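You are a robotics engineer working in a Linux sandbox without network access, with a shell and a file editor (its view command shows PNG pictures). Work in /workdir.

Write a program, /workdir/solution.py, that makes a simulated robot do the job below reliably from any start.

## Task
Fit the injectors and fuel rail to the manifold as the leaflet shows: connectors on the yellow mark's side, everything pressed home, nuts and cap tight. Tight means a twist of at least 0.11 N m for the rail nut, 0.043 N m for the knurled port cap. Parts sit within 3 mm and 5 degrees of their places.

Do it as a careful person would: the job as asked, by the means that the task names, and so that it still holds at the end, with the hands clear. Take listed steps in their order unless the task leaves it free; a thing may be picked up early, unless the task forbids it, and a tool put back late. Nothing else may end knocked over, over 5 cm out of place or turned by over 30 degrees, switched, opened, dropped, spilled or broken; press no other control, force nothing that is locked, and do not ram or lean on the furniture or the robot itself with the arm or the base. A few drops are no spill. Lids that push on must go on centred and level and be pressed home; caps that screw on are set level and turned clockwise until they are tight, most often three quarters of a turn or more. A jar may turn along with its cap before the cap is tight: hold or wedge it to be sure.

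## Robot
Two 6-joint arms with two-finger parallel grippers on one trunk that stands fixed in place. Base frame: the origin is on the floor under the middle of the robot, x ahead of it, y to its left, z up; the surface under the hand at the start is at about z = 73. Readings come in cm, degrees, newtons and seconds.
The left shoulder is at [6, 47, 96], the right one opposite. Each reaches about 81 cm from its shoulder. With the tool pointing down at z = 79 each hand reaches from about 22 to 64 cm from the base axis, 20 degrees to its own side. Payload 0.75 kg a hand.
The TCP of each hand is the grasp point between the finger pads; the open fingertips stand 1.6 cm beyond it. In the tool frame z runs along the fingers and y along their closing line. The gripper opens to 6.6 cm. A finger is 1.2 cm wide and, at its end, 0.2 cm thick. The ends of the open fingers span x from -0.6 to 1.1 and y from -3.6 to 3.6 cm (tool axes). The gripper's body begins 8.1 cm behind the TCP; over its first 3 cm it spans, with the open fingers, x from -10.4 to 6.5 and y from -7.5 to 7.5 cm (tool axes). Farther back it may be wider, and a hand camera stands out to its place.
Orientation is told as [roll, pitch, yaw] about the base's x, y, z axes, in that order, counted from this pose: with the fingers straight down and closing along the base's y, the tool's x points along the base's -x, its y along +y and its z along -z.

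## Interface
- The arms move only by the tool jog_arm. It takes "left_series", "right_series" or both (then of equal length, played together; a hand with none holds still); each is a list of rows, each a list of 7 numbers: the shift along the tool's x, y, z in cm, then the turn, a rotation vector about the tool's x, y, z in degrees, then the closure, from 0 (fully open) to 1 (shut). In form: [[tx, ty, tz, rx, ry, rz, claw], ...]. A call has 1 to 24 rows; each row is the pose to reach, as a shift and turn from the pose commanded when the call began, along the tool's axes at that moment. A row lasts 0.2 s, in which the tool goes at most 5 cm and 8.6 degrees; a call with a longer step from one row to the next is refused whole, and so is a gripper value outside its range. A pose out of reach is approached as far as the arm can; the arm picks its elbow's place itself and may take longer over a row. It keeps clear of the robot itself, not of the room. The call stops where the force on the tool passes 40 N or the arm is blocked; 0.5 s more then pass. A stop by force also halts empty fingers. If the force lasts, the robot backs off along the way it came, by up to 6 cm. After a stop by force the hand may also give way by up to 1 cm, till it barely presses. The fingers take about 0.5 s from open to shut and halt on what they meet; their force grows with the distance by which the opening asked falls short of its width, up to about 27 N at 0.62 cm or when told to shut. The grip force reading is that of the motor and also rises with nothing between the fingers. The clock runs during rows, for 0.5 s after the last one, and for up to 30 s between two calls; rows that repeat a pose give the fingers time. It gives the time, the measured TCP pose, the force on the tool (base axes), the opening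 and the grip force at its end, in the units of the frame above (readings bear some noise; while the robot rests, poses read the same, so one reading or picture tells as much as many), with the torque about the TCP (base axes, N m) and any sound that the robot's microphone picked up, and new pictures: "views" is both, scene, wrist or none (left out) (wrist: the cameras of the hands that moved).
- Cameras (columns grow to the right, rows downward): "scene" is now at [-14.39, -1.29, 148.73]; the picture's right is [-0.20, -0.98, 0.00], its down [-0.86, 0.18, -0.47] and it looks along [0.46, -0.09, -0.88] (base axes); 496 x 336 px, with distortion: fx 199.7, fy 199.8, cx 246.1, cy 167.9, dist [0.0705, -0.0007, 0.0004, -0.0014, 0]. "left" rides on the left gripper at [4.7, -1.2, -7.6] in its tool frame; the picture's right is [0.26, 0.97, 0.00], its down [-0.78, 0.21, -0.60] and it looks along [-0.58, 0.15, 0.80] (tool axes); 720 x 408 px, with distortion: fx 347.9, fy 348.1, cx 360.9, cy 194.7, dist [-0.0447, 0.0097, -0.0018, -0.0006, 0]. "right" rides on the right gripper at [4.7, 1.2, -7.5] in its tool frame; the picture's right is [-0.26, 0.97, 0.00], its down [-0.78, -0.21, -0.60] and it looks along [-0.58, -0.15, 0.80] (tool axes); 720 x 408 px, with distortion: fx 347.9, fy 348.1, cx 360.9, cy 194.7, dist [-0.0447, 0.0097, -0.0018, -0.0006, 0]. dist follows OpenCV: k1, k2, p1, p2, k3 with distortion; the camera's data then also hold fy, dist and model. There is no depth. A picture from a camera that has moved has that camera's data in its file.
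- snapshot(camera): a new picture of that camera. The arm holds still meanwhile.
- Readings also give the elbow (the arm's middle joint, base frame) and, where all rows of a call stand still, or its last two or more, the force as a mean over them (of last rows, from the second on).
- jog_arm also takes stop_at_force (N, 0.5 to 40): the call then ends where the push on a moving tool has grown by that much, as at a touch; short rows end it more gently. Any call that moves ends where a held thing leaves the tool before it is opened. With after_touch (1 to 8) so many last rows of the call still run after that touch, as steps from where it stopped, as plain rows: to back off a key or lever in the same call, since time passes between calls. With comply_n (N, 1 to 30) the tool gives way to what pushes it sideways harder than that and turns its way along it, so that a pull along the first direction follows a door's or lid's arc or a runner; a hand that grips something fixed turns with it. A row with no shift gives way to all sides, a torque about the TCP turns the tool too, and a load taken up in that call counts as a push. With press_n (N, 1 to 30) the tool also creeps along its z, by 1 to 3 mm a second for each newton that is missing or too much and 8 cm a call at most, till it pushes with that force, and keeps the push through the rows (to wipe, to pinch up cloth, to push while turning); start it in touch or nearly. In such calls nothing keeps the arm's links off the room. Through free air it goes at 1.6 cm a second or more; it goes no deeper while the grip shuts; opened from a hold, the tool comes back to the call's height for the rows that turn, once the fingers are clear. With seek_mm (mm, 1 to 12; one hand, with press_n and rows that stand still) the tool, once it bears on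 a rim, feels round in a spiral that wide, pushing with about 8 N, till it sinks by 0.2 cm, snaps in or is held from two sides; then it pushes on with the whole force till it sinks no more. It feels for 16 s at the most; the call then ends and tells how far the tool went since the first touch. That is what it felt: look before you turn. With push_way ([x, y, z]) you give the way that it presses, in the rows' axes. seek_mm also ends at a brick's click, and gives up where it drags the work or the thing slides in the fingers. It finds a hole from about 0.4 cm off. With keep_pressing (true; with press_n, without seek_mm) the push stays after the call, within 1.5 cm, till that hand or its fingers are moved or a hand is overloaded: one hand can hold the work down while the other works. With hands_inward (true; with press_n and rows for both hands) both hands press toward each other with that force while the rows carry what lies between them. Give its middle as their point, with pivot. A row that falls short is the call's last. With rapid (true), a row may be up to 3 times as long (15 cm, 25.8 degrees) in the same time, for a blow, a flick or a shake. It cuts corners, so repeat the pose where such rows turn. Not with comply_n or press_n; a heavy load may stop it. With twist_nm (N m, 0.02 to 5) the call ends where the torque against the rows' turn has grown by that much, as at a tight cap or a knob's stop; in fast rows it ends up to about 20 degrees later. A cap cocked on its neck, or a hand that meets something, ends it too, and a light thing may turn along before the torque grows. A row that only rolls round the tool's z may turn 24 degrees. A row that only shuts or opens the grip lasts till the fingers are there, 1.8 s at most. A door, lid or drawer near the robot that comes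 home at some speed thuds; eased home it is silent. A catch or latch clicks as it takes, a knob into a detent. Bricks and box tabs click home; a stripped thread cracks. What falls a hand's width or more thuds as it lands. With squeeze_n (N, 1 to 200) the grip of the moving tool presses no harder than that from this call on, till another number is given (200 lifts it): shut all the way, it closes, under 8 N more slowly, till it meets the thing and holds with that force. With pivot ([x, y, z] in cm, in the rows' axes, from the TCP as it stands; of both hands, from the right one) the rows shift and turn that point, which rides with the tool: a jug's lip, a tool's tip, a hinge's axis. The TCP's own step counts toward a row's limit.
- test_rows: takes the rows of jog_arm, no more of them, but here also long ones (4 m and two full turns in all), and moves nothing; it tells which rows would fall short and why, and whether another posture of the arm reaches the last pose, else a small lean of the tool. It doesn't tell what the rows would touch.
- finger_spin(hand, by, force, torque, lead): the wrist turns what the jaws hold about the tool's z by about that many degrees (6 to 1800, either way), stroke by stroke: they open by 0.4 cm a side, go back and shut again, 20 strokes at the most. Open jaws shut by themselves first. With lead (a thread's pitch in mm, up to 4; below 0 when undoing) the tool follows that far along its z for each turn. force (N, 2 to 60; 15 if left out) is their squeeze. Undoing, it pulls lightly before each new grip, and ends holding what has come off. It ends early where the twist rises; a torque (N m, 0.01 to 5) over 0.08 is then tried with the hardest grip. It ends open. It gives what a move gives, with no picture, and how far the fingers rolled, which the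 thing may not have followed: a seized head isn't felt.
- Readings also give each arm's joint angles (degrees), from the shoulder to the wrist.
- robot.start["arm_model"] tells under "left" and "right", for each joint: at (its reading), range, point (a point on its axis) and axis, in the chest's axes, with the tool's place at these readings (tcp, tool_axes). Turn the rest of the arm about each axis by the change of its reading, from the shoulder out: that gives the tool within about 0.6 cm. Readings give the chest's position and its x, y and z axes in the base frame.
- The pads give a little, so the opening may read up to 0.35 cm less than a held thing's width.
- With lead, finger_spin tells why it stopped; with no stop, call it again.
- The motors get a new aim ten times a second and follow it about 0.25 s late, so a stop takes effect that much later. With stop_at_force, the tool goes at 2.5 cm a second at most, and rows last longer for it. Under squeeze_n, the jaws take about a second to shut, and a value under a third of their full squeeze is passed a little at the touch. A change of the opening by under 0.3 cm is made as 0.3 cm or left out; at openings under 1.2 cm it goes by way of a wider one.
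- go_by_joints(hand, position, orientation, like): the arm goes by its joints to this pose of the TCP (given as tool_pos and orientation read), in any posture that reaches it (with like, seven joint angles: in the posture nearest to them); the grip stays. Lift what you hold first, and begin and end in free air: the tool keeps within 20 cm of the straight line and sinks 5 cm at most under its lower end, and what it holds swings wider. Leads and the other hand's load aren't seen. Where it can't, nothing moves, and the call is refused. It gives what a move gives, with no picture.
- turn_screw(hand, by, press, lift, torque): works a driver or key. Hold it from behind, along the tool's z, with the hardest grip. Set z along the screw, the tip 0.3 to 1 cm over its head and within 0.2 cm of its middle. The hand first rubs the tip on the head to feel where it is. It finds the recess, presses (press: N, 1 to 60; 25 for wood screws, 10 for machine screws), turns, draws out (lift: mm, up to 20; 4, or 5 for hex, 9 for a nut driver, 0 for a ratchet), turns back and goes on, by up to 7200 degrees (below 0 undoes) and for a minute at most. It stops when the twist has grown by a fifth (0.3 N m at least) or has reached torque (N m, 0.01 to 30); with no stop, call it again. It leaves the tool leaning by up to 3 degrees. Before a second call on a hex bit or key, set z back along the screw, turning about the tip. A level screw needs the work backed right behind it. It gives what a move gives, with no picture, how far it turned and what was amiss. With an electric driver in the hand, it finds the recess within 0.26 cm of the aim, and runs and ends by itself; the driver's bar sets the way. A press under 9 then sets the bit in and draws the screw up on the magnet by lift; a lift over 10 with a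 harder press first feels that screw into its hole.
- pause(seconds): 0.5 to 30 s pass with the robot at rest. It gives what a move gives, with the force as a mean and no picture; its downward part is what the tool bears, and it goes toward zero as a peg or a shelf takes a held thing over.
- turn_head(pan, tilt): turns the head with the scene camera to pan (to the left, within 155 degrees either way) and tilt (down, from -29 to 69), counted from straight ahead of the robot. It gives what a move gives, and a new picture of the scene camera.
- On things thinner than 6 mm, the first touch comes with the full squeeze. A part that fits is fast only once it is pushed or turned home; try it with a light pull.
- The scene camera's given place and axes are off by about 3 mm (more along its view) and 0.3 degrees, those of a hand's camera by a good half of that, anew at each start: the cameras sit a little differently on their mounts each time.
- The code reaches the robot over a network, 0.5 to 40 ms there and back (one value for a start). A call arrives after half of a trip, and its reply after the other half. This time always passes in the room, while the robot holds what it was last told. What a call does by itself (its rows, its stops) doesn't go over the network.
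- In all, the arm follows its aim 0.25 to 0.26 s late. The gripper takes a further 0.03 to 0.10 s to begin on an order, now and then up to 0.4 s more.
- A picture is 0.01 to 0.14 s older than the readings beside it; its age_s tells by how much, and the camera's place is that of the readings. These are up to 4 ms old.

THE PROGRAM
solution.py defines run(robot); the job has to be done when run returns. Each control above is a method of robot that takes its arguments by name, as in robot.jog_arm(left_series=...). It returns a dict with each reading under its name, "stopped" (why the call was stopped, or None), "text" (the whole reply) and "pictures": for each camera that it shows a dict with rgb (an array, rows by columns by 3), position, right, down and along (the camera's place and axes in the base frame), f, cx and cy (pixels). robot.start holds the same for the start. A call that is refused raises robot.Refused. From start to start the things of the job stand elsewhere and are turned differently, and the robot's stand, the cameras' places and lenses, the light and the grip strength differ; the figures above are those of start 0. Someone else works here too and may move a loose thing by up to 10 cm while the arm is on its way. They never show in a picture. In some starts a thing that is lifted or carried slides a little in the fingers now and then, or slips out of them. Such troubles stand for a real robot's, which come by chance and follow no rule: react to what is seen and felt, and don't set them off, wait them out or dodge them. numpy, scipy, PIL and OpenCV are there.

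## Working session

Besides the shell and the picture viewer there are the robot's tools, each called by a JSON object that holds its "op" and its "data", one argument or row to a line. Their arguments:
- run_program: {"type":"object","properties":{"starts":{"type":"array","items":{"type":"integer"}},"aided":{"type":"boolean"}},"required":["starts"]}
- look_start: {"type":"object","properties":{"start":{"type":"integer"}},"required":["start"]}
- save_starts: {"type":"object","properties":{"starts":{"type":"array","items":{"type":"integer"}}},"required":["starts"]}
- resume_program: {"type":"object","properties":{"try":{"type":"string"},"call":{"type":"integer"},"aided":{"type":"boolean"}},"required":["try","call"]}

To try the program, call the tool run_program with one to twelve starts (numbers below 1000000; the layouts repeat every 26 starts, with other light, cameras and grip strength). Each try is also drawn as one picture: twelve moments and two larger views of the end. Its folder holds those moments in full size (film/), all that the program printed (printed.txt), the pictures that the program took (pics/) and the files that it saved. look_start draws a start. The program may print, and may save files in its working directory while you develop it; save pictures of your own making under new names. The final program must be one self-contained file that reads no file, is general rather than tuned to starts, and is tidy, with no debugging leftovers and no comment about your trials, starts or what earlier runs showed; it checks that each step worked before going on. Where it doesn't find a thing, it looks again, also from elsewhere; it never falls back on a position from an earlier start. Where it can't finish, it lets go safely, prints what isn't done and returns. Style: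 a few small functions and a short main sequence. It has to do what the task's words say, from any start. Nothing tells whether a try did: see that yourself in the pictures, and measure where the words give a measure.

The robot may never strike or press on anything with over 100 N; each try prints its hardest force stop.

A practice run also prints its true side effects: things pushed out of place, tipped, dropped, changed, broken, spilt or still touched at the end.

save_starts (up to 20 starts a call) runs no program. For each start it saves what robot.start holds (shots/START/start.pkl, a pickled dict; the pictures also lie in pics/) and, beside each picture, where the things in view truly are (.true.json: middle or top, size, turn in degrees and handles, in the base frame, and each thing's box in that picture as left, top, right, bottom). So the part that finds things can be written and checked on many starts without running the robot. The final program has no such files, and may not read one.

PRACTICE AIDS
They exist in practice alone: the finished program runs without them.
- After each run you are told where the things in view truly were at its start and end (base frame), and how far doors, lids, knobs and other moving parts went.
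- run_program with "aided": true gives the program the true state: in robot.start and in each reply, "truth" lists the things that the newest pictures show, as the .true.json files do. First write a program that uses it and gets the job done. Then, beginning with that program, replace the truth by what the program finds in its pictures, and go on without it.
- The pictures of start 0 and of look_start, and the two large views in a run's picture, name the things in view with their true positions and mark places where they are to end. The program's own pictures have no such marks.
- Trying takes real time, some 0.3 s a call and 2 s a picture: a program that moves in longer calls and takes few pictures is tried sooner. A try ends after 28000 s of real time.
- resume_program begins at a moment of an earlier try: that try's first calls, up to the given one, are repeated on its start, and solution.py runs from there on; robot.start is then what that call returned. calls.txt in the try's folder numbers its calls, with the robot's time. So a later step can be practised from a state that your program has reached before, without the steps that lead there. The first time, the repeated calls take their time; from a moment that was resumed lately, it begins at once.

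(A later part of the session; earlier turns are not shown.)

View /workdir/v/o.jpg

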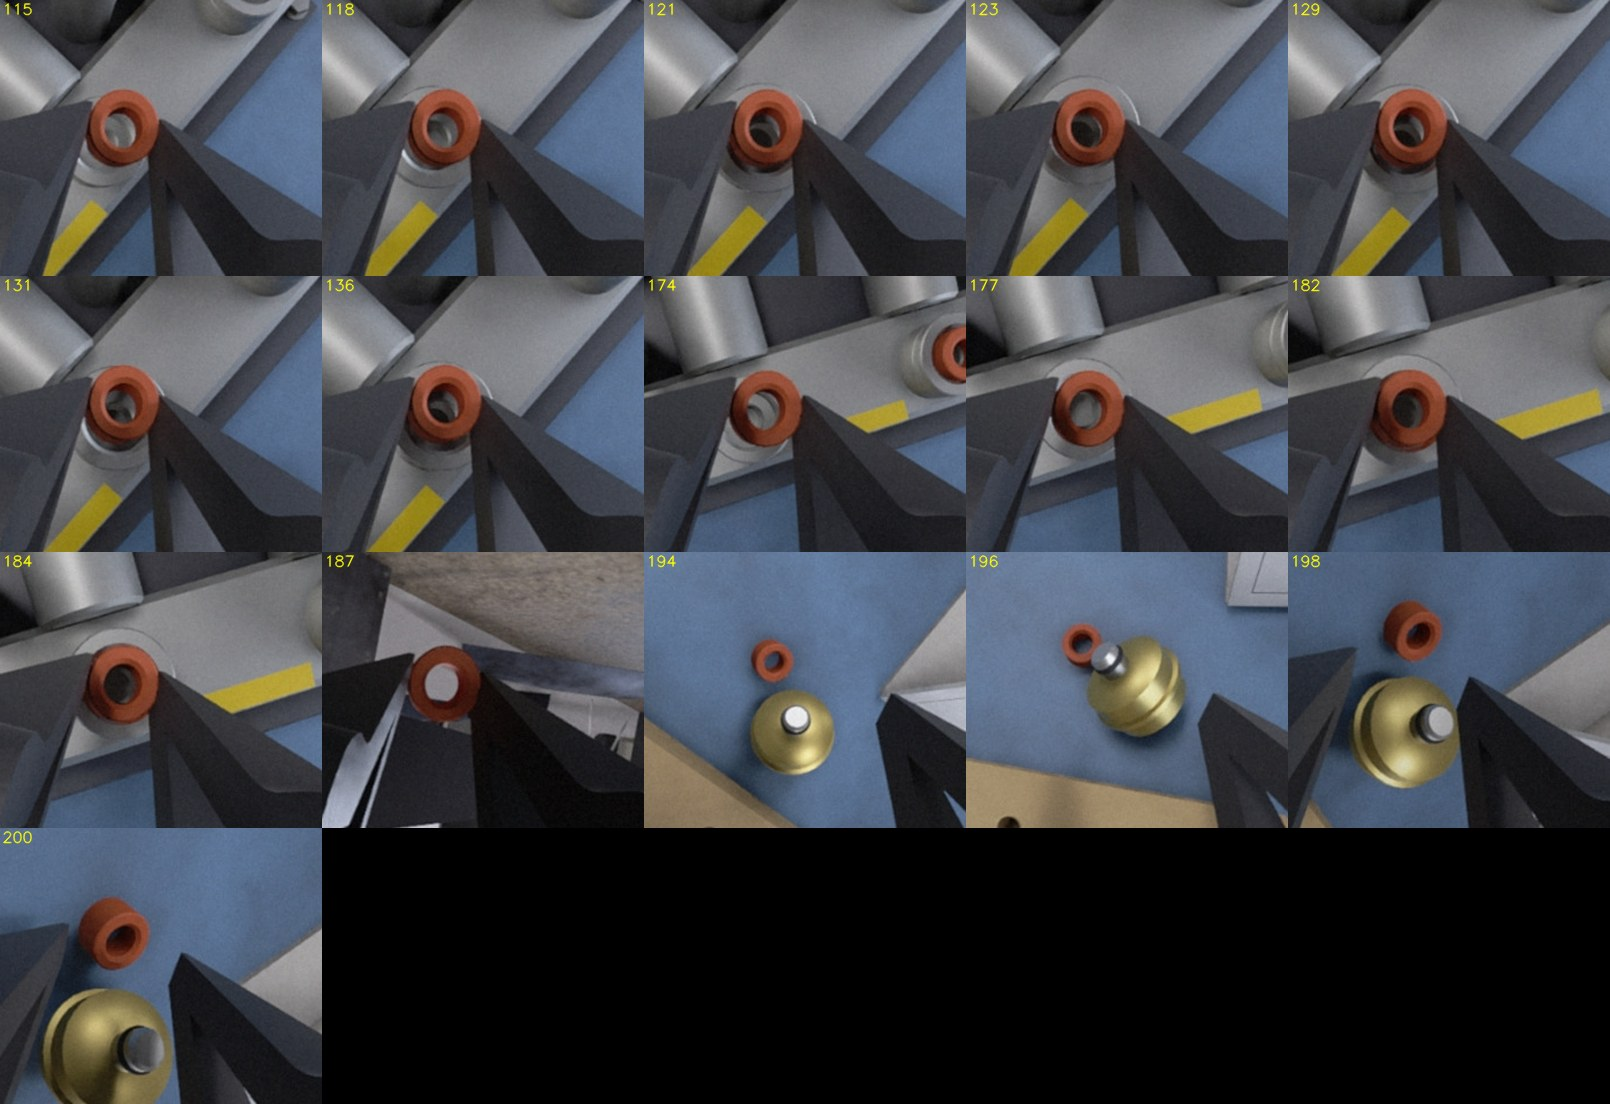

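```bash
cd /workdir; ls; wc -l src/*.py dev/*.py dev/*.sh | tail -80; ls runs | tail -30
```

```text
__pycache__
dev
pics
runs
shots
solution.py
src
start0
v
   100 src/a_geometry.py
   219 src/b_shapes.py
   202 src/c_vision.py
   203 src/d_kinds.py
   308 src/e_arm.py
   146 src/f_bench.py
   117 src/g_plan.py
   274 src/h_handle.py
   108 src/i_steps.py
    46 dev/ba.py
    89 dev/base0.py
     4 dev/build.py
     9 dev/calls.py
   106 dev/devtail.py
    11 dev/env.py
    16 dev/kin.py
    54 dev/lib.py
    20 dev/run1.py
    36 dev/show.py
    19 dev/t1.py
    22 dev/t10.py
    12 dev/t11.py
    23 dev/t12.py
    61 dev/t13.py
    30 dev/t14.py
    55 dev/t15.py
    16 dev/t16.py
     8 dev/t17.py
    21 dev/t18.py
    24 dev/t19.py
    27 dev/t2.py
    13 dev/t20.py
     9 dev/t21.py
    10 dev/t22.py
    14 dev/t23.py
    12 dev/t24.py
    28 dev/t25.py
    47 dev/t26.py
    15 dev/t27.py
     4 dev/t28.py
    20 dev/t29.py
    32 dev/t3.py
    10 dev/t30.py
     7 dev/t31.py
    12 dev/t32.py
    11 dev/t33.py
    11 dev/t34.py
    15 dev/t35.py
    12 dev/t36.py
    23 dev/t4.py
    22 dev/t40.py
     8 dev/t41.py
    37 dev/t42.py
     5 dev/t43.py
     8 dev/t44.py
    21 dev/t45.py
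    18 dev/t46.py
    11 dev/t5.py
    17 dev/t6.py
    20 dev/t7.py
    17 dev/t8.py
    22 dev/t9.py
   195 dev/vis0.py
    15 dev/x1.py
    14 dev/x2.py
    31 dev/x3.py
     6 dev/go.sh
     3 dev/n.sh
  3161 total
009_start4
009_start5
009_start8
010_start0
011_start0
012_start0
013_start0
014_start0
015_start0
016_start0
017_start0
018_start0
019_start0
020_start0
021_start0
022_start0
023_start0
024_start0
025_start0
026_start0
027_start0
028_start0
029_start1
029_start12
029_start17
029_start22
029_start26
029_start4
029_start5
029_start8
```

```bash
cd /workdir; cat src/a_geometry.py src/b_shapes.py
```

```text
"""Fit seals, injectors, spacers, rail, nuts, regulator and cap to the manifold.

Lengths are in cm and angles in degrees. A pose is a 4 x 4 matrix, and most helpers take
whole stacks of them. Every part is found by fitting a model of it to the pictures.
"""
from dataclasses import dataclass
from functools import cached_property, lru_cache, partial
from itertools import islice, product
from typing import Callable

import cv2
import numpy as np
from scipy.optimize import least_squares
from scipy.spatial.transform import Rotation

TABLE = 73.0
UP = np.array([0.0, 0.0, 1.0])
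EYE = np.eye(4)
RANDOM = np.random.default_rng(0)


class Trouble(Exception):
    """A step did not work out."""


# ---------------------------------------------------------------- poses

def unit(v):
    return v / np.linalg.norm(v, axis=-1, keepdims=True)


def at(*place):
    """A shift, given as x, y, z or as one array of points."""
    p = np.asarray(place[0], float) if len(place) == 1 else np.stack(np.broadcast_arrays(*place), -1)
    T = np.tile(EYE, p.shape[:-1] + (1, 1))
    T[..., :3, 3] = p
    return T


def lifted(height, T):
    return at(0, 0, height) @ T


def turn(vector):
    """A turn, given as a rotation vector."""
    vector = np.asarray(vector, float)
    T = at(np.zeros(vector.shape))
    R = Rotation.from_rotvec(vector.reshape(-1, 3), degrees=True).as_matrix()
    T[..., :3, :3] = R.reshape(vector.shape + (3,))
    return T


def rx(angle):
    return turn(np.multiply.outer(angle, (1, 0, 0)))


def ry(angle):
    return turn(np.multiply.outer(angle, (0, 1, 0)))


def rz(angle):
    return turn(np.multiply.outer(angle, (0, 0, 1)))


def inv(T):
    return np.linalg.inv(T)


def carry(T, points):
    return np.asarray(points, float) @ np.swapaxes(T[..., :3, :3], -1, -2) + \
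        (T[..., None, :3, 3] if np.ndim(points) > 1 else T[..., :3, 3])


def twist(x, pivot=(0, 0, 0)):
    """A turn by x[:3] about the pivot, then a shift by x[3:]."""
    return at(pivot + x[..., 3:]) @ turn(x[..., :3]) @ at(np.negative(pivot))


def rotation_of(T):
    return Rotation.from_matrix(T[..., :3, :3]).as_rotvec(degrees=True)


def yaw_of(T):
    return np.degrees(np.arctan2(T[..., 1, 0], T[..., 0, 0]))


def tilt_of(T):
    return np.degrees(np.arccos(np.clip(T[..., 2, 2], -1, 1)))


def apart(a, b):
    return np.linalg.norm(np.subtract(a, b), axis=-1)


def grid(*axes):
    """All combinations of the given values, one column for each."""
    return np.array(list(product(*axes)), float).T


DOWN = ry(180)


# ---------------------------------------------------------------- models of the things

class Shape:
    """Coloured cylinders and boxes, with the edges that they show in a picture."""

    def __init__(self, step):
        self.step, self.solids, self.lines, self.flanks = step, [], [], []

    def spread(self, length, least=2):
        n = max(least, round(length / self.step))
        return (np.arange(n) + 0.5) / n

    def line(self, a, b):
        t = self.spread(apart(a, b))
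        self.lines.append((a + np.outer(t, b - a), np.tile(unit(b - a), (len(t), 1))))

    def circle(self, T, radius):
        around = T @ rz(360 * self.spread(6.3 * radius, 12))
        self.lines.append((carry(around, (radius, 0, 0)), around[:, :3, 1]))

    def cylinder(self, colour, radius, z0, z1, T=EYE, rims=(0, 1), flanks=True):
        self.solids.append((colour, T @ at(0, 0, (z0 + z1) / 2), np.array([radius, radius, (z1 - z0) / 2]), True))
        for end in rims:
            self.circle(T @ at(0, 0, (z0, z1)[end]), radius)
        if flanks:
            along = T @ at(0, 0, z0 + (z1 - z0) * self.spread(z1 - z0))
            self.flanks.append((along[:, :3, 3], T[:3, 2], radius))

    def box(self, colour, low, high, T=EYE, edges=True):
        self.solids.append((colour, T @ at(np.add(low, high) / 2), np.subtract(high, low) / 2, False))
        corners = carry(T, list(product(*zip(low, high))))
        for i, bit in product(range(8), (1, 2, 4)):
            if edges and not i & bit:
                self.line(corners[i], corners[i + bit])

    def distance(self, points):
        """Distance of points from the surface, negative inside."""
        best = np.full(points.shape[:-1], np.inf)
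        for _, T, half, is_round in self.solids:
            p = np.abs((points - T[:3, 3]) @ T[:3, :3])
            d = np.stack([np.hypot(p[..., 0], p[..., 1]), p[..., 2]], -1) - half[1:] if is_round else p - half
            best = np.minimum(best, np.linalg.norm(np.maximum(d, 0), axis=-1) + np.minimum(d.max(-1), 0))
        return best

    def hides(self, points, eye, grow=-0.03):
        """Which of the points the shape hides from the eye."""
        hidden = np.zeros(len(points), bool)
        for _, T, half, is_round in self.solids:
            half = half + grow
            p, d = (points - T[:3, 3]) @ T[:3, :3], (eye - points) @ T[:3, :3] + 1e-9
            a, b = (-half - p) / d, (half - p) / d
            enter, leave = np.minimum(a, b).max(1), np.maximum(a, b).min(1)
            if is_round:
                A, B = (d[:, :2] ** 2).sum(1), (p * d)[:, :2].sum(1)
                root = np.sqrt(np.maximum(B * B - A * ((p[:, :2] ** 2).sum(1) - half[0] ** 2), 0))
                enter, leave = np.maximum(enter, (-B - root) / A), np.minimum(leave, (root - B) / A)
            hidden |= np.maximum(enter, 0) < np.minimum(leave, 1)
        return hidden

    def edges(self, eye):
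        """Points on the edges seen from the eye, and the edges' directions."""
        lines = list(self.lines)
        for (middle, axis, radius), sign in product(self.flanks, (1, -1)):
            out = eye - middle[0] - axis * (axis @ (eye - middle[0]))
            k = min(radius / np.linalg.norm(out), 1)
            offset = radius * (k * unit(out) + sign * np.sqrt(1 - k * k) * np.cross(axis, unit(out)))
            lines.append((middle + offset, np.tile(axis, (len(middle), 1))))
        points, ways = map(np.concatenate, zip(*lines))
        seen = ~self.hides(points, eye)
        return points[seen], ways[seen]

    @cached_property
    def skin(self):
        """Points all over the surface, with their normals and colours."""
        points, normals, colours = [], [], []
        for colour, T, half, is_round in self.solids:
            faces = half.prod() / half
            n = int(8 * faces.sum() / self.step ** 2) + 8
            p, normal = RANDOM.uniform(-1, 1, (n, 3)), np.eye(3)[RANDOM.choice(3, n, p=faces / faces.sum())]
            normal *= np.sign(p)
            p = np.where(normal != 0, normal, p)
            if is_round:
                p[:, :2] = unit(p[:, :2]) * np.abs(p[:, :2]).max(1, keepdims=True)
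                normal[:, :2] = p[:, :2] * (normal[:, 2:] == 0)
            points.append(carry(T, p * half))
            normals.append(normal @ T[:3, :3].T)
            colours.append(np.full(n, list(COLOURS).index(colour)))
        points, normals, colours = map(np.concatenate, (points, normals, colours))
        keep = RANDOM.permutation(np.flatnonzero(self.distance(points + 0.02 * normals) > 0))
        return points[keep], normals[keep], colours[keep]

    @cached_property
    def hulls(self):
        """The corners of each solid."""
        rim = np.concatenate([carry(rz(np.arange(0, 360, 30)), (1, 0, z)) for z in (-1, 1)])
        cube = grid(*[(-1, 1)] * 3).T
        return [carry(T, half * (rim if is_round else cube)) for _, T, half, is_round in self.solids]

    @cached_property
    def corners(self):
        return np.concatenate(self.hulls)

    @cached_property
    def bounds(self):
        return self.corners.min(0), self.corners.max(0)

    @cached_property
    def middle(self):
        return np.mean(self.bounds, 0)


PORTS = at(0, np.array([-12, -4, 4, 12]), 0)
STUDS = at(4.2, np.array([-8, 8]), 0)
PORT_TOP, POST_TOP, STUD_TOP = 4.33, 8.97, 13.25
RAIL_TOP, RAIL_END = 3.3, 14.3


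def manifold_shape():
    s = Shape(0.4)
    s.box("grey", (-3.4, -16.33, 0), (11.38, 16.33, 0.75))
    s.box("light", (-2.04, -15.55, 0.75), (2.19, 15.55, 2.45))
    s.box("yellow", (-2.06, -2.42, 1.6), (-1.08, 2.42, 2.47))
    s.cylinder("light", 2.2, -13.4, 13.4, at(9.21, 0, 2.67) @ rx(90))
    for port in PORTS:
        s.cylinder("light", 1.47, 2.45, PORT_TOP, port)
        s.circle(port @ at(0, 0, PORT_TOP), 1.02)
        s.cylinder("light", 1.7, 2.19, 9.21, port @ at(0, 0, 2.33) @ ry(90), rims=())
    for stud in STUDS:
        s.cylinder("light", 1.2, 0.75, POST_TOP, stud, rims=(1,))
        s.cylinder("grey", 0.38, POST_TOP, STUD_TOP, stud)
    for x, y in product((-2.42, 10.75), (-15.54, 15.54)):
        s.cylinder("light", 0.49, 0.75, 0.98, at(x, y, 0), rims=(1,), flanks=False)
    return s


def rail_shape():
    s = Shape(0.3)
    s.box("red", (-1.1, -15.8, 1.4), (1.1, 15.8, RAIL_TOP - 0.3))
    s.box("red", (-0.83, -15.55, 1.1), (0.83, 15.55, RAIL_TOP))
    for port in PORTS:
        s.cylinder("red", 1.05, 0, 1.2, port, rims=(0,))
    for stud in STUDS:
        s.box("red", (-3.37, -1.2, RAIL_TOP - 0.5), (1.2, 1.2, RAIL_TOP), stud)
        s.circle(stud @ at(0, 0, RAIL_TOP), 0.43)
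    s.cylinder("red", 1.08, RAIL_TOP, 4.5, at(0, -RAIL_END, 0))
    s.circle(at(0, -RAIL_END, 4.5), 0.8)
    s.cylinder("brass", 0.7, RAIL_TOP, 3.7, at(0, RAIL_END, 0))
    s.cylinder("brass", 0.38, 3.7, 4.7, at(0, RAIL_END, 0))
    s.cylinder("grey", 0.33, 15.8, 17.55, at(0, 0, 2.3) @ rx(-90))
    return s


def injector_shape():
    s = Shape(0.15)
    s.cylinder("grey", 0.43, 0, 1.75, rims=(0,))
    s.cylinder("grey", 0.83, 1.75, 3.1, rims=(0,))
    s.cylinder("glossy", 0.84, 3.1, 5.25)
    s.cylinder("glossy", 0.52, 5.25, 6.85, rims=())
    s.cylinder("glossy", 0.42, 6.85, 7.0, rims=(1,), flanks=False)
    s.cylinder("blue", 0.66, 6.24, 6.52)
    s.box("green", (-2.8, -0.72, -0.56), (-0.42, 0.72, 0.56), at(0, 0, 3.92) @ ry(20))
    return s


def regulator_shape():
    s = Shape(0.2)
    s.cylinder("grey", 0.52, 0, 1.3, rims=(0,))
    s.cylinder("dark", 0.66, 0.3, 0.56)
    s.cylinder("brass", 1.81, 1.3, 3.55)
    s.cylinder("brass", 2.07, 2.27, 2.53)
    s.cylinder("brass", 1.3, 3.55, 4.05, rims=(1,), flanks=False)
    s.cylinder("brass", 0.24, 4.05, 5.15)
    return s


def ring_shape(colour, radius, height, hole=None):
    s = Shape(0.12)
    s.cylinder(colour, radius, 0, height)
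    for z in (0, height) if hole else ():
        s.circle(at(0, 0, z), hole)
    return s


def nut_shape():
    s = ring_shape("brass", 0.88, 0.18)
    s.cylinder("brass", 0.73, 0.18, 0.97, rims=(1,))
    s.cylinder("grey", 0.6, 0.8, 1.0, rims=(), flanks=False)
    s.circle(at(0, 0, 1.0), 0.42)
    return s


def cap_shape():
    s = ring_shape("dark", 0.77, 1.42)
    s.cylinder("glossy", 0.72, 1.42, 1.45, rims=(), flanks=False)
    s.circle(EYE, 0.4)
    return s


def board_shape():
    s = Shape(0.4)
    s.box("wood", (-2.6, -12.25, 0), (2.6, 12.25, 2.35))
    return s


def leaflet_shape(height=28.2):
    """The front of a tent card; its origin is under the middle of the front edge."""
    s = Shape(1.0)
    s.box("white", (0, -21, 0), (0.2, 21, height), ry(20))
    return s


def with_table(s, front, side, back):
    """The shape with a strip of the table before it and at either side."""
    s.box("table", (front - 3, -side, 0), (front, side, 0.01), edges=False)
    for y in (-side - 5, side):
        s.box("table", (front, y, 0), (back, y + 5, 0.01), edges=False)
    return s
```

```bash
cd /workdir; cat src/c_vision.py
```

```text
# ---------------------------------------------------------------- pictures

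# Each colour as ranges of log(red / green), log(blue / green) and log brightness against the table.
COLOURS = {
    "table": ((-0.9, -0.1), (0.1, 0.6), (-0.95, 0.4)),
    "light": ((-0.1, 0.15), (-0.2, 0.08), (-0.25, 2)),
    "white": ((-0.1, 0.15), (-0.2, 0.08), (-0.1, 2)),
    "grey": ((-0.11, 0.2), (-0.2, 0.1), (-1.2, 2)),
    "dark": ((-0.6, 0.25), (-0.2, 0.5), (-4, -0.6)),
    "glossy": ((-0.11, 0.2), (-0.2, 0.12), (-4, 0.5)),
    "red": ((0.45, 3), (-0.15, 0.4), (-4, 1)),
    "orange": ((0.45, 2), (-1.2, -0.12), (-2.5, 1)),
    "brass": ((-0.1, 0.4), (-2, -0.2), (-2, 2)),
    "wood": ((0.05, 0.35), (-0.6, -0.15), (-1, 1)),
    "yellow": ((-0.05, 0.35), (-3, -0.35), (-0.6, 2)),
    "green": ((-2, -0.2), (-0.8, -0.05), (-2.5, 1)),
    "blue": ((-3, -0.4), (0.4, 2), (-1.6, 0.2)),
}
TABLE_TINT = np.array([0.82, 1.0, 1.21])


class View:
    """A picture with its camera's pose, and a mask of what the robot's own fingers leave free."""

    def __init__(self, picture):
        self.rgb = picture["rgb"]
        self.focus, self.centre = np.array([picture["f"], picture["fy"]]), np.array([picture["cx"], picture["cy"]])
        self.dist = np.array(picture["dist"], float)
        self.pose = at(picture["position"])
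        axes = np.transpose([picture["right"], picture["down"], picture["along"]])
        self.pose[:3, :3] = Rotation.from_matrix(axes).as_matrix()
        self.free = np.ones(self.rgb.shape[:2], np.uint8)

    @property
    def eye(self):
        return self.pose[:3, 3]

    @property
    @lru_cache(6)
    def smooth(self):
        return cv2.GaussianBlur(np.float32(255 * np.linspace(0, 1, 256) ** 0.8)[self.rgb], (0, 0), 0.8)

    @cached_property
    def colours(self):
        """For each pixel, one bit for each colour that it has."""
        rgb = cv2.GaussianBlur(self.rgb.astype(np.float32), (0, 0), 0.7) + 4
        r, g, b = rgb.transpose(2, 0, 1)
        table = (b > 1.25 * r) & (g > 1.05 * r) & (b > 1.05 * g) & (b > 70) & (self.free > 0)
        tint = np.median(rgb[table], 0) if table.sum() > 3000 else 140 * TABLE_TINT
        r, g, b = np.log(rgb * np.float32(TABLE_TINT / tint)).transpose(2, 0, 1)
        hues = np.dstack([r - g, b - g, g])
        return sum(np.uint16(cv2.inRange(hues, *zip(*ranges)) & 1) << k for k, ranges in enumerate(COLOURS.values()))

    def shows(self, colour):
        return np.uint8(self.colours >> list(COLOURS).index(colour) & 1)

    def project(self, points):
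        p = (points - self.eye) @ self.pose[:3, :3]
        x, y = np.moveaxis(np.clip(p[..., :2] / np.maximum(p[..., 2:], 0.2), -2, 2), -1, 0)
        k1, k2, p1, p2, _ = self.dist
        r = x * x + y * y
        k = 1 + k1 * r + k2 * r * r + 2 * (p1 * y + p2 * x)
        return np.stack([x * k + p2 * r, y * k + p1 * r], -1) * self.focus + self.centre

    def on_level(self, pixels, z):
        """Where the rays through the pixels reach this height."""
        flat = cv2.undistortPoints(((pixels - self.centre) / self.focus).reshape(-1, 1, 2), np.eye(3), self.dist)
        rays = np.c_[flat[:, 0], np.ones(len(flat))] @ self.pose[:3, :3].T
        return self.eye + rays * (z - self.eye[2]) / np.minimum(rays[:, 2:], -1e-3)

    def cells(self, pixels):
        """Row and column of each pixel, and whether it is free to see."""
        size = np.array(self.free.shape[::-1])
        u, v = np.moveaxis(np.clip(pixels + 0.5, 0, size - 1).astype(int), -1, 0)
        return v, u, (self.free[v, u] > 0) & ((pixels > 2) & (pixels < size - 3)).all(-1)

    def sees(self, points):
        return self.cells(self.project(points))[2]

    def without(self, hulls, T):
        """The mask of free pixels, less the outlines of these convex bodies at this pose."""
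        free = self.free.copy()
        for corners in hulls:
            outline = cv2.convexHull(self.project(carry(T, corners)).round().astype(np.int32))
            cv2.fillPoly(free, [outline], 0)
            cv2.polylines(free, [outline], True, 0, 5)
        return free

    def outline(self, shape, T, blockers=()):
        """The shape's visible edge points, their pixels and the edges' normals in the picture."""
        points, ways = shape.edges(carry(inv(T), self.eye))
        points, ways = carry(T, points), ways @ T[:3, :3].T
        pixels = self.project(points)
        tangents = self.project(points + 0.01 * ways) - pixels
        seen = self.cells(pixels)[2] & (np.linalg.norm(tangents, axis=1) * apart(points, self.eye) > 0.002 * self.focus[0])
        seen[seen] = ~hidden(points[seen], self.eye, blockers)
        return points[seen], pixels[seen], unit(tangents[seen])[:, ::-1] * (1, -1)

    def steps(self, pixels, normals, reach):
        """Offsets and strengths of the colour steps met along each normal."""
        offsets = np.arange(-reach - 1, reach + 1.1, 0.5)
        profile, image = 0, self.smooth
        for aside in (-1.2, 0, 1.2):
            start = pixels + aside * normals[:, ::-1] * (1, -1)
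            line = (start[:, None] + normals[:, None] * offsets[:, None]).astype(np.float32)
            profile = profile + cv2.remap(image, line, None, cv2.INTER_LINEAR, borderMode=cv2.BORDER_REPLICATE)
        slope = np.linalg.norm(profile[:, 2:] - profile[:, :-2], axis=2) / 5.2
        before, here, after = slope[:, :-2], slope[:, 1:-1], slope[:, 2:]
        peak = (here >= before) & (here > after) & (here > 2)
        nudge = 0.25 * (before - after) / np.minimum(before - 2 * here + after, -1e-6)
        return offsets[2:-2] + np.where(peak, nudge, 0), np.where(peak, here / (here + 6), 0)

    def flow(self, points, pivot):
        """How far the points move in the picture for each unit of a twist about the pivot."""
        moved = carry(twist(0.01 * np.eye(6), pivot), points)
        return np.moveaxis(self.project(moved) - self.project(points), 0, -1) * 100


def hidden(points, eye, things, grow=-0.03):
    result = np.zeros(len(points), bool)
    for thing in things:
        back = inv(thing.pose)
        result |= thing.shape.hides(carry(back, points), carry(back, eye), grow)
    return result


def fit_edges(views, shape, T, doubt, pivot=None, blockers=(), reaches=(8, 4, 3)):
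    """Move the shape's edges onto those in the pictures; gives the pose and the share that matches.

    doubt tells how far the pose may be off, in degrees and cm: one figure each, or three.
    """
    pivot = carry(T, shape.middle) if pivot is None else pivot
    prior, x = np.diag(np.repeat(doubt, 6 // len(doubt)) ** -2.0), np.zeros(6)
    for reach in reaches:
        found = []
        for view in views:
            points, pixels, normals = view.outline(shape, twist(x, pivot) @ T, blockers)
            if len(points) > 5:
                flow = np.einsum("ni,nij->nj", normals, view.flow(points, pivot + x[3:]))
                found.append((*view.steps(pixels, normals, reach), flow))
        if not found:
            return T, 0.0
        offsets, strengths, flow = map(np.concatenate, zip(*found))
        dx = np.zeros(6)
        for blur in np.geomspace(reach / 2, max(reach / 5, 0.7), 6):
            weights = strengths * np.exp(-0.5 * ((offsets - (flow @ dx)[:, None]) / blur) ** 2)
            total = weights.sum(1)
            match = total / (total + 0.15)
            pull = flow.T * match / (4 * blur ** 2)
            dx = np.linalg.solve(pull @ flow + prior, pull @ ((weights * offsets).sum(1) / (total + 1e-9)) - prior @ x)
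        x += dx
    return twist(x, pivot) @ T, match.mean()


def edge_scores(view, shape, poses, blur=2.5):
    """How well the shape's edges match the picture at each of many poses near the first."""
    gx, gy = cv2.Sobel(view.smooth, -1, 1, 0) / 8, cv2.Sobel(view.smooth, -1, 0, 1) / 8
    maps = []
    for angle in np.arange(8) * np.pi / 8:
        c, s = np.float32([np.cos(angle), np.sin(angle)])
        m = np.maximum(np.linalg.norm(gx * c + gy * s, axis=2) - 1.5 * np.linalg.norm(gy * c - gx * s, axis=2), 0)
        m = cv2.GaussianBlur(m / (m + 4) * view.free, (0, 0), blur)
        maps.append(m - cv2.GaussianBlur(m, (0, 0), 4 * blur))
    points, ways = shape.edges(carry(inv(poses[0]), view.eye))
    pick = RANDOM.permutation(len(points))[:400]
    points, ways = points[pick], ways[pick]
    dx, dy = (view.project(carry(poses[0], points + 0.01 * ways)) - view.project(carry(poses[0], points))).T
    bins = np.round(np.arctan2(dx, -dy) * 8 / np.pi).astype(int) % 8
    v, u, seen = view.cells(view.project(carry(poses, points)))
    return (np.array(maps)[bins, v, u] * seen).mean(1)


def colour_scores(views, shape, poses):
    """How well the shape's colours fill its outline, and end there, at each pose: from -1 to 1."""
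    points, normals, colours = (a[:240] for a in shape.skin)
    total = count = 0
    for view in views:
        sight = carry(inv(poses), view.eye)[:, None] - points
        facing = (unit(sight) * normals).sum(-1)
        rim = (np.abs(facing) < 0.2) & (colours > 0)
        weights = np.where(rim, 0.6, np.maximum(facing, 0))
        halo = max(1.5 * shape.step, 2.5 * np.linalg.norm(sight[0, 0]) / view.focus[0])
        v, u, seen = view.cells(view.project(carry(poses, points + halo * rim[..., None] * normals)))
        bits = view.colours[v, u]
        match = (bits >> colours & 1) - ((bits & 1) == (colours > 0))
        total += (weights * seen * match * np.where(rim, -1, 1)).sum(1)
        count += (weights * (0.5 + 0.5 * seen)).sum(1)
    return total / count


def search(views, shape, poses, doubt, floor=TABLE):
    """Start from many poses and breed the one whose colours match best, above the floor."""
    for scale in (1, 0.7, 0.5, 0.3, 0.2, 0.1):
        sunk = np.maximum(floor - 0.1 - carry(poses, shape.corners)[..., 2].min(1), 0)
        scores = colour_scores(views, shape, poses) - 0.5 * sunk
        best = poses[np.argsort(-scores)[:15]]
        parents = np.repeat(best, 15, 0)
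        x = RANDOM.normal(size=(len(parents), 6)) * np.repeat(doubt, 6 // len(doubt)) * scale
        poses = np.concatenate([best, twist(x, carry(parents, shape.middle)) @ parents])
    return best[0], scores.max()
```

```bash
cd /workdir; cat src/d_kinds.py
```

```text
# ---------------------------------------------------------------- the kinds of things, and where they are

PAD_X, TIP_Z = 0.37, 1.65       # middle of the fingertips' edge, in the tool frame


class Hold:
    """A place where a thing can be pinched across the z axis of a frame, and the tool poses that do so.

    The fingertips reach past the place by at most depth, and along the axis by at most below.
    """

    def __init__(self, frame, width, below=9, depth=0.45, sides=(0,)):
        pitch, roll, side = grid(np.arange(0, 151, 7.5), (0, 180), sides)
        sin, cos = np.sin(np.radians(pitch)), np.cos(np.radians(pitch))
        deep = np.clip((below - 0.5 * sin) / np.maximum(cos, 0.1), 0.2, depth)
        self.grips = frame @ rz(side) @ ry(-pitch) @ DOWN @ rz(roll) @ at(-PAD_X, 0, deep - TIP_Z)
        self.width = width


@dataclass(eq=False)
class Kind:
    name: str
    shape: Shape
    colour: str                 # the colour by which it is spotted
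    count: int = 1
    rests: tuple = (EYE,)       # the ways it can lie on the table
    holds: tuple = ()           # for fitting it
    spare_holds: tuple = ()     # only for moving it on the table
    squeeze: float = 200
    is_round: bool = True

    @cached_property
    def size(self):
        return apart(*self.shape.bounds)

    @cached_property
    def patch(self):
        """Middle and visible area of the part that has the telling colour."""
        points, _, colours = self.shape.skin
        points = points[colours == list(COLOURS).index(self.colour)]
        return points.mean(0), len(points) * self.shape.step ** 2 / 4

    @property
    def steady_rests(self):
        return self.rests[:-1] if self in (INJECTOR, REGULATOR) else self.rests

    def strewn(self, n, rests=None):
        """So many poses at rest on the table, about the origin, turned at random."""
        rests = np.array(rests or self.rests) @ at(-self.shape.middle * UP)
        rests = at(0, 0, TABLE - carry(rests, self.shape.corners)[..., 2].min(1)) @ rests
        return rz(RANDOM.uniform(0, 360, n)) @ RANDOM.choice(rests, n)


TWO_WAYS, THREE_WAYS = (EYE, rx(90)), (EYE, rx(90), rx(180))
MANIFOLD = Kind("manifold", manifold_shape(), "yellow")
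LEAFLET = Kind("leaflet", leaflet_shape(), "white")
BOARD = Kind("board", board_shape(), "wood")
RAIL = Kind("rail", rail_shape(), "red", is_round=False,
            holds=[Hold(at(0, y, 2.4), 2.2, depth=0.6 if y else 1.1, sides=(90, -90)) for y in range(-4, 5)])
REGULATOR = Kind("regulator", regulator_shape(), "brass", 1, (rx(90), rx(78), rx(107), EYE),
                 [Hold(at(0, 0, 3.2), 3.65, 0.62)], [Hold(at(0, 0, 2.4), 4.15, depth=0.9)])
INJECTOR = Kind("injector", injector_shape(), "green", 4, (rx(90), rx(-90), EYE),
                [Hold(at(0, 0, 6.3), 1.25, sides=range(0, 360, 15))],
                [Hold(at(0, 0, 2.45), 1.65, depth=0.35, sides=(75, 90, 105, -75, -90, -105)),
                 Hold(at(0, 0, 3.92) @ ry(110) @ at(0, 0, -2), 1.1, depth=0.35, sides=(90, -90))], is_round=False)
SEAL = Kind("seal", ring_shape("orange", 0.94, 1.08, 0.47), "orange", 4, TWO_WAYS,
            [Hold(at(0, 0, 0.85), 1.85, 0.38)], squeeze=4)
SPACER = Kind("spacer", ring_shape("light", 0.9, 2.45, 0.41), "light", 2, TWO_WAYS, [Hold(at(0, 0, 1.7), 1.8)])
NUT = Kind("nut", nut_shape(), "brass", 2, THREE_WAYS, [Hold(at(0, 0, 0.68), 1.5, 0.42)])
CAP = Kind("cap", cap_shape(), "glossy", 1, THREE_WAYS, [Hold(at(0, 0, 1.0), 1.55, 0.6)])
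LOOSE = (RAIL, REGULATOR, BOARD, INJECTOR, SEAL, SPACER, NUT, CAP)


@dataclass(eq=False)
class Thing:
    kind: Kind
    pose: np.ndarray
    fitted: bool = False
    setbacks: int = 0

    @property
    def shape(self):
        return self.kind.shape

    @property
    def middle(self):
        return carry(self.pose, self.shape.middle)


def base_plate():
    s = Shape(10)
    s.box("dark", (-30, -70, TABLE), (18, 70, 83.5))
    return Thing(Kind("base", s, "dark"), EYE, True)


def clearance(things, points, radii, cap=3.0, floor=TABLE):
    """The least gap, up to cap, between the table or the things and each set of balls."""
    gaps = np.minimum(points[..., 2] - floor, cap + radii)
    low, high = points.reshape(-1, 3).min(0), points.reshape(-1, 3).max(0)
    for thing in things:
        corners = carry(thing.pose, thing.shape.corners)
        a, b = corners.min(0) - cap - radii.max(), corners.max(0) + cap + radii.max()
        if (a < high).all() and (b > low).all():
            near = ((points > a) & (points < b)).all(-1)
            gaps[near] = np.minimum(gaps[near], thing.shape.distance(carry(inv(thing.pose), points[near])))
    return (gaps - radii).min(-1)


def share_of(colour, views, masks, points):
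    """For each set of points, the share of their sightings that has this colour."""
    total = count = 0
    for view, mask in zip(views, masks):
        v, u, seen = view.cells(view.project(points))
        weights = seen * mask[v, u] / apart(points, view.eye) * 40
        total += (weights * cv2.dilate(view.shows(colour), np.ones((5, 5)))[v, u]).mean(-1)
        count += weights.mean(-1)
    return total / (count + 0.5)


def spots(kind, views, things):
    """Places where the pictures agree on a new patch of the kind's colour, the surest first."""
    telling = kind in (INJECTOR, SEAL, RAIL)
    known = [t for t in things if not telling or t.kind in (kind, LEAFLET)]
    masks = [np.all([view.free] + [view.without(t.shape.hulls, t.pose) for t in known], 0) for view in views]
    heights = TABLE + np.arange(0.5, 9 if telling else 4, 0.35)
    places = []
    for view, mask in zip(views, masks):
        _, _, stats, middles = cv2.connectedComponentsWithStats(view.shows(kind.colour) * mask)
        rays = np.stack([view.on_level(middles, z) for z in heights], 1)
        size = stats[:, cv2.CC_STAT_AREA] * (apart(rays[:, 0], view.eye) / view.focus[0]) ** 2 / kind.patch[1]
        places.append(rays[(size > 0.12) & (size < 3) & (np.abs(rays[:, 0, :2] - (50, 0)) < (35, 70)).all(1)])
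    places = np.concatenate(places)
    sure = share_of(kind.colour, views, masks, places[:, :, None]) - 0.01 * (heights - TABLE)
    places, sure = places[np.arange(len(places)), sure.argmax(1)], sure.max(1)
    ring = carry(rz(np.arange(0, 360, 30)), (min(kind.size, 6), 0, 0))
    sure *= np.minimum(2 * share_of("table", views, masks, places[:, None] * (1, 1, 0) + TABLE * UP + ring), 1)
    while len(places) and sure.max() > 0.25:
        near = apart(places, places[sure.argmax()]) < 0.4 * kind.size + 0.6
        yield np.average(places[near], 0, np.maximum(sure[near], 0) ** 4)
        places, sure = places[~near], sure[~near]


def best_views(views, place, size, things):
    """The few pictures that show most of what is at this place."""
    around = place + RANDOM.uniform((-1, -1, 0), (1, 1, 0.3), (40, 3)) * size / 3
    worth = np.array([(v.sees(around) & ~hidden(around, v.eye, things)).mean() ** 3 / (apart(v.eye, place) + 15)
                      for v in views])
    return [views[k] for k in np.argsort(-worth)[:4] if worth[k] > 0.2 * worth.max()]


def locate(kind, views, place, things):
    """The pose and the score of a thing of this kind whose telling patch is seen near the place."""
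    views, n, spread = best_views(views, place, kind.size, things), 1000, 0.06 * kind.size + 0.1
    if not views:
        return EYE, -1.0
    fits = []
    for leaning in (0, 1) if kind.size < 10 else (0,):
        poses = kind.strewn(n)
        aside = place - carry(poses, kind.patch[0]) + RANDOM.normal(size=(n, 3)) * spread
        poses = at(aside * (1, 1, leaning)) @ poses
        doubt = np.array((15, 15, 10, spread, spread, spread) if leaning else (0.4, 0.4, 8, spread, spread, 0.1))
        T, score = search(views, kind.shape, poses, doubt)
        T, match = fit_edges(views, kind.shape, T, doubt / 2, blockers=things, reaches=(5, 3))
        usual = apart(T[2, :3], kind.rests[0][2, :3]) < 0.3 or kind in (INJECTOR, REGULATOR)
        fits.append((T, score * match * (1 - 0.15 * leaning) * (1 if usual else 0.7)))
    return max(fits, key=lambda fit: fit[1])


def find(kind, views, things, mistakes=()):
    """Add the missing things of this kind, as far as the pictures show them."""
    missing = kind.count - sum(t.kind is kind for t in things)
    places = islice(spots(kind, views, things), 2 * missing + 2 + len(mistakes)) if missing and views else ()
    found = [locate(kind, views, place, things) for place in places]
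    for T, score in sorted(found, key=lambda fit: -fit[1]):
        new = Thing(kind, T)
        if missing and score > 0.1 and all(apart(t.middle, new.middle) > 1.3 for t in [*things, *mistakes]):
            things.append(new)
            missing -= 1
    note("find", kind.name, "missing", missing, np.sort([f[1] for f in found])[::-1][:6]) if found else 0


def find_upright(views, shape, xs, ys):
    """Search the table for a big thing that roughly faces the robot; gives its pose and score."""
    x, y, yaw = grid(xs, ys, np.arange(-24, 25, 12))
    poses = at(x, y, TABLE) @ rz(yaw)
    scores = np.concatenate([colour_scores(views, shape, part) for part in np.array_split(poses, 10)])
    return search(views, shape, poses[np.argsort(-scores)[:200]], np.array((0.01, 0.01, 5, 1.2, 1.2, 0.01)))


def find_manifold(views):
    """The manifold's pose, and how well its edges match there."""
    shape, doubt = with_table(manifold_shape(), -3.4, 16.4, 11), (0.01, 0.01, 3, 1, 1, 0.01)
    poses = [find_upright(views, shape, np.arange(x, x + 9, 2), np.arange(-45, 46, 2.5))[0] for x in (28, 38, 48, 58)]
    return max((fit_edges(views, MANIFOLD.shape, T, doubt, reaches=(5, 3)) for T in poses), key=lambda fit: fit[1])


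def find_leaflet(views, manifold):
    """The pose of the leaflet, which stands somewhere behind the manifold, and its score."""
    x, y, _ = manifold.pose[:3, 3]
    foot = with_table(leaflet_shape(2.5), 0, 21, 3)
    return find_upright(views, foot, x + np.arange(14, 36, 1.5), y + np.arange(-30, 31, 3))
```

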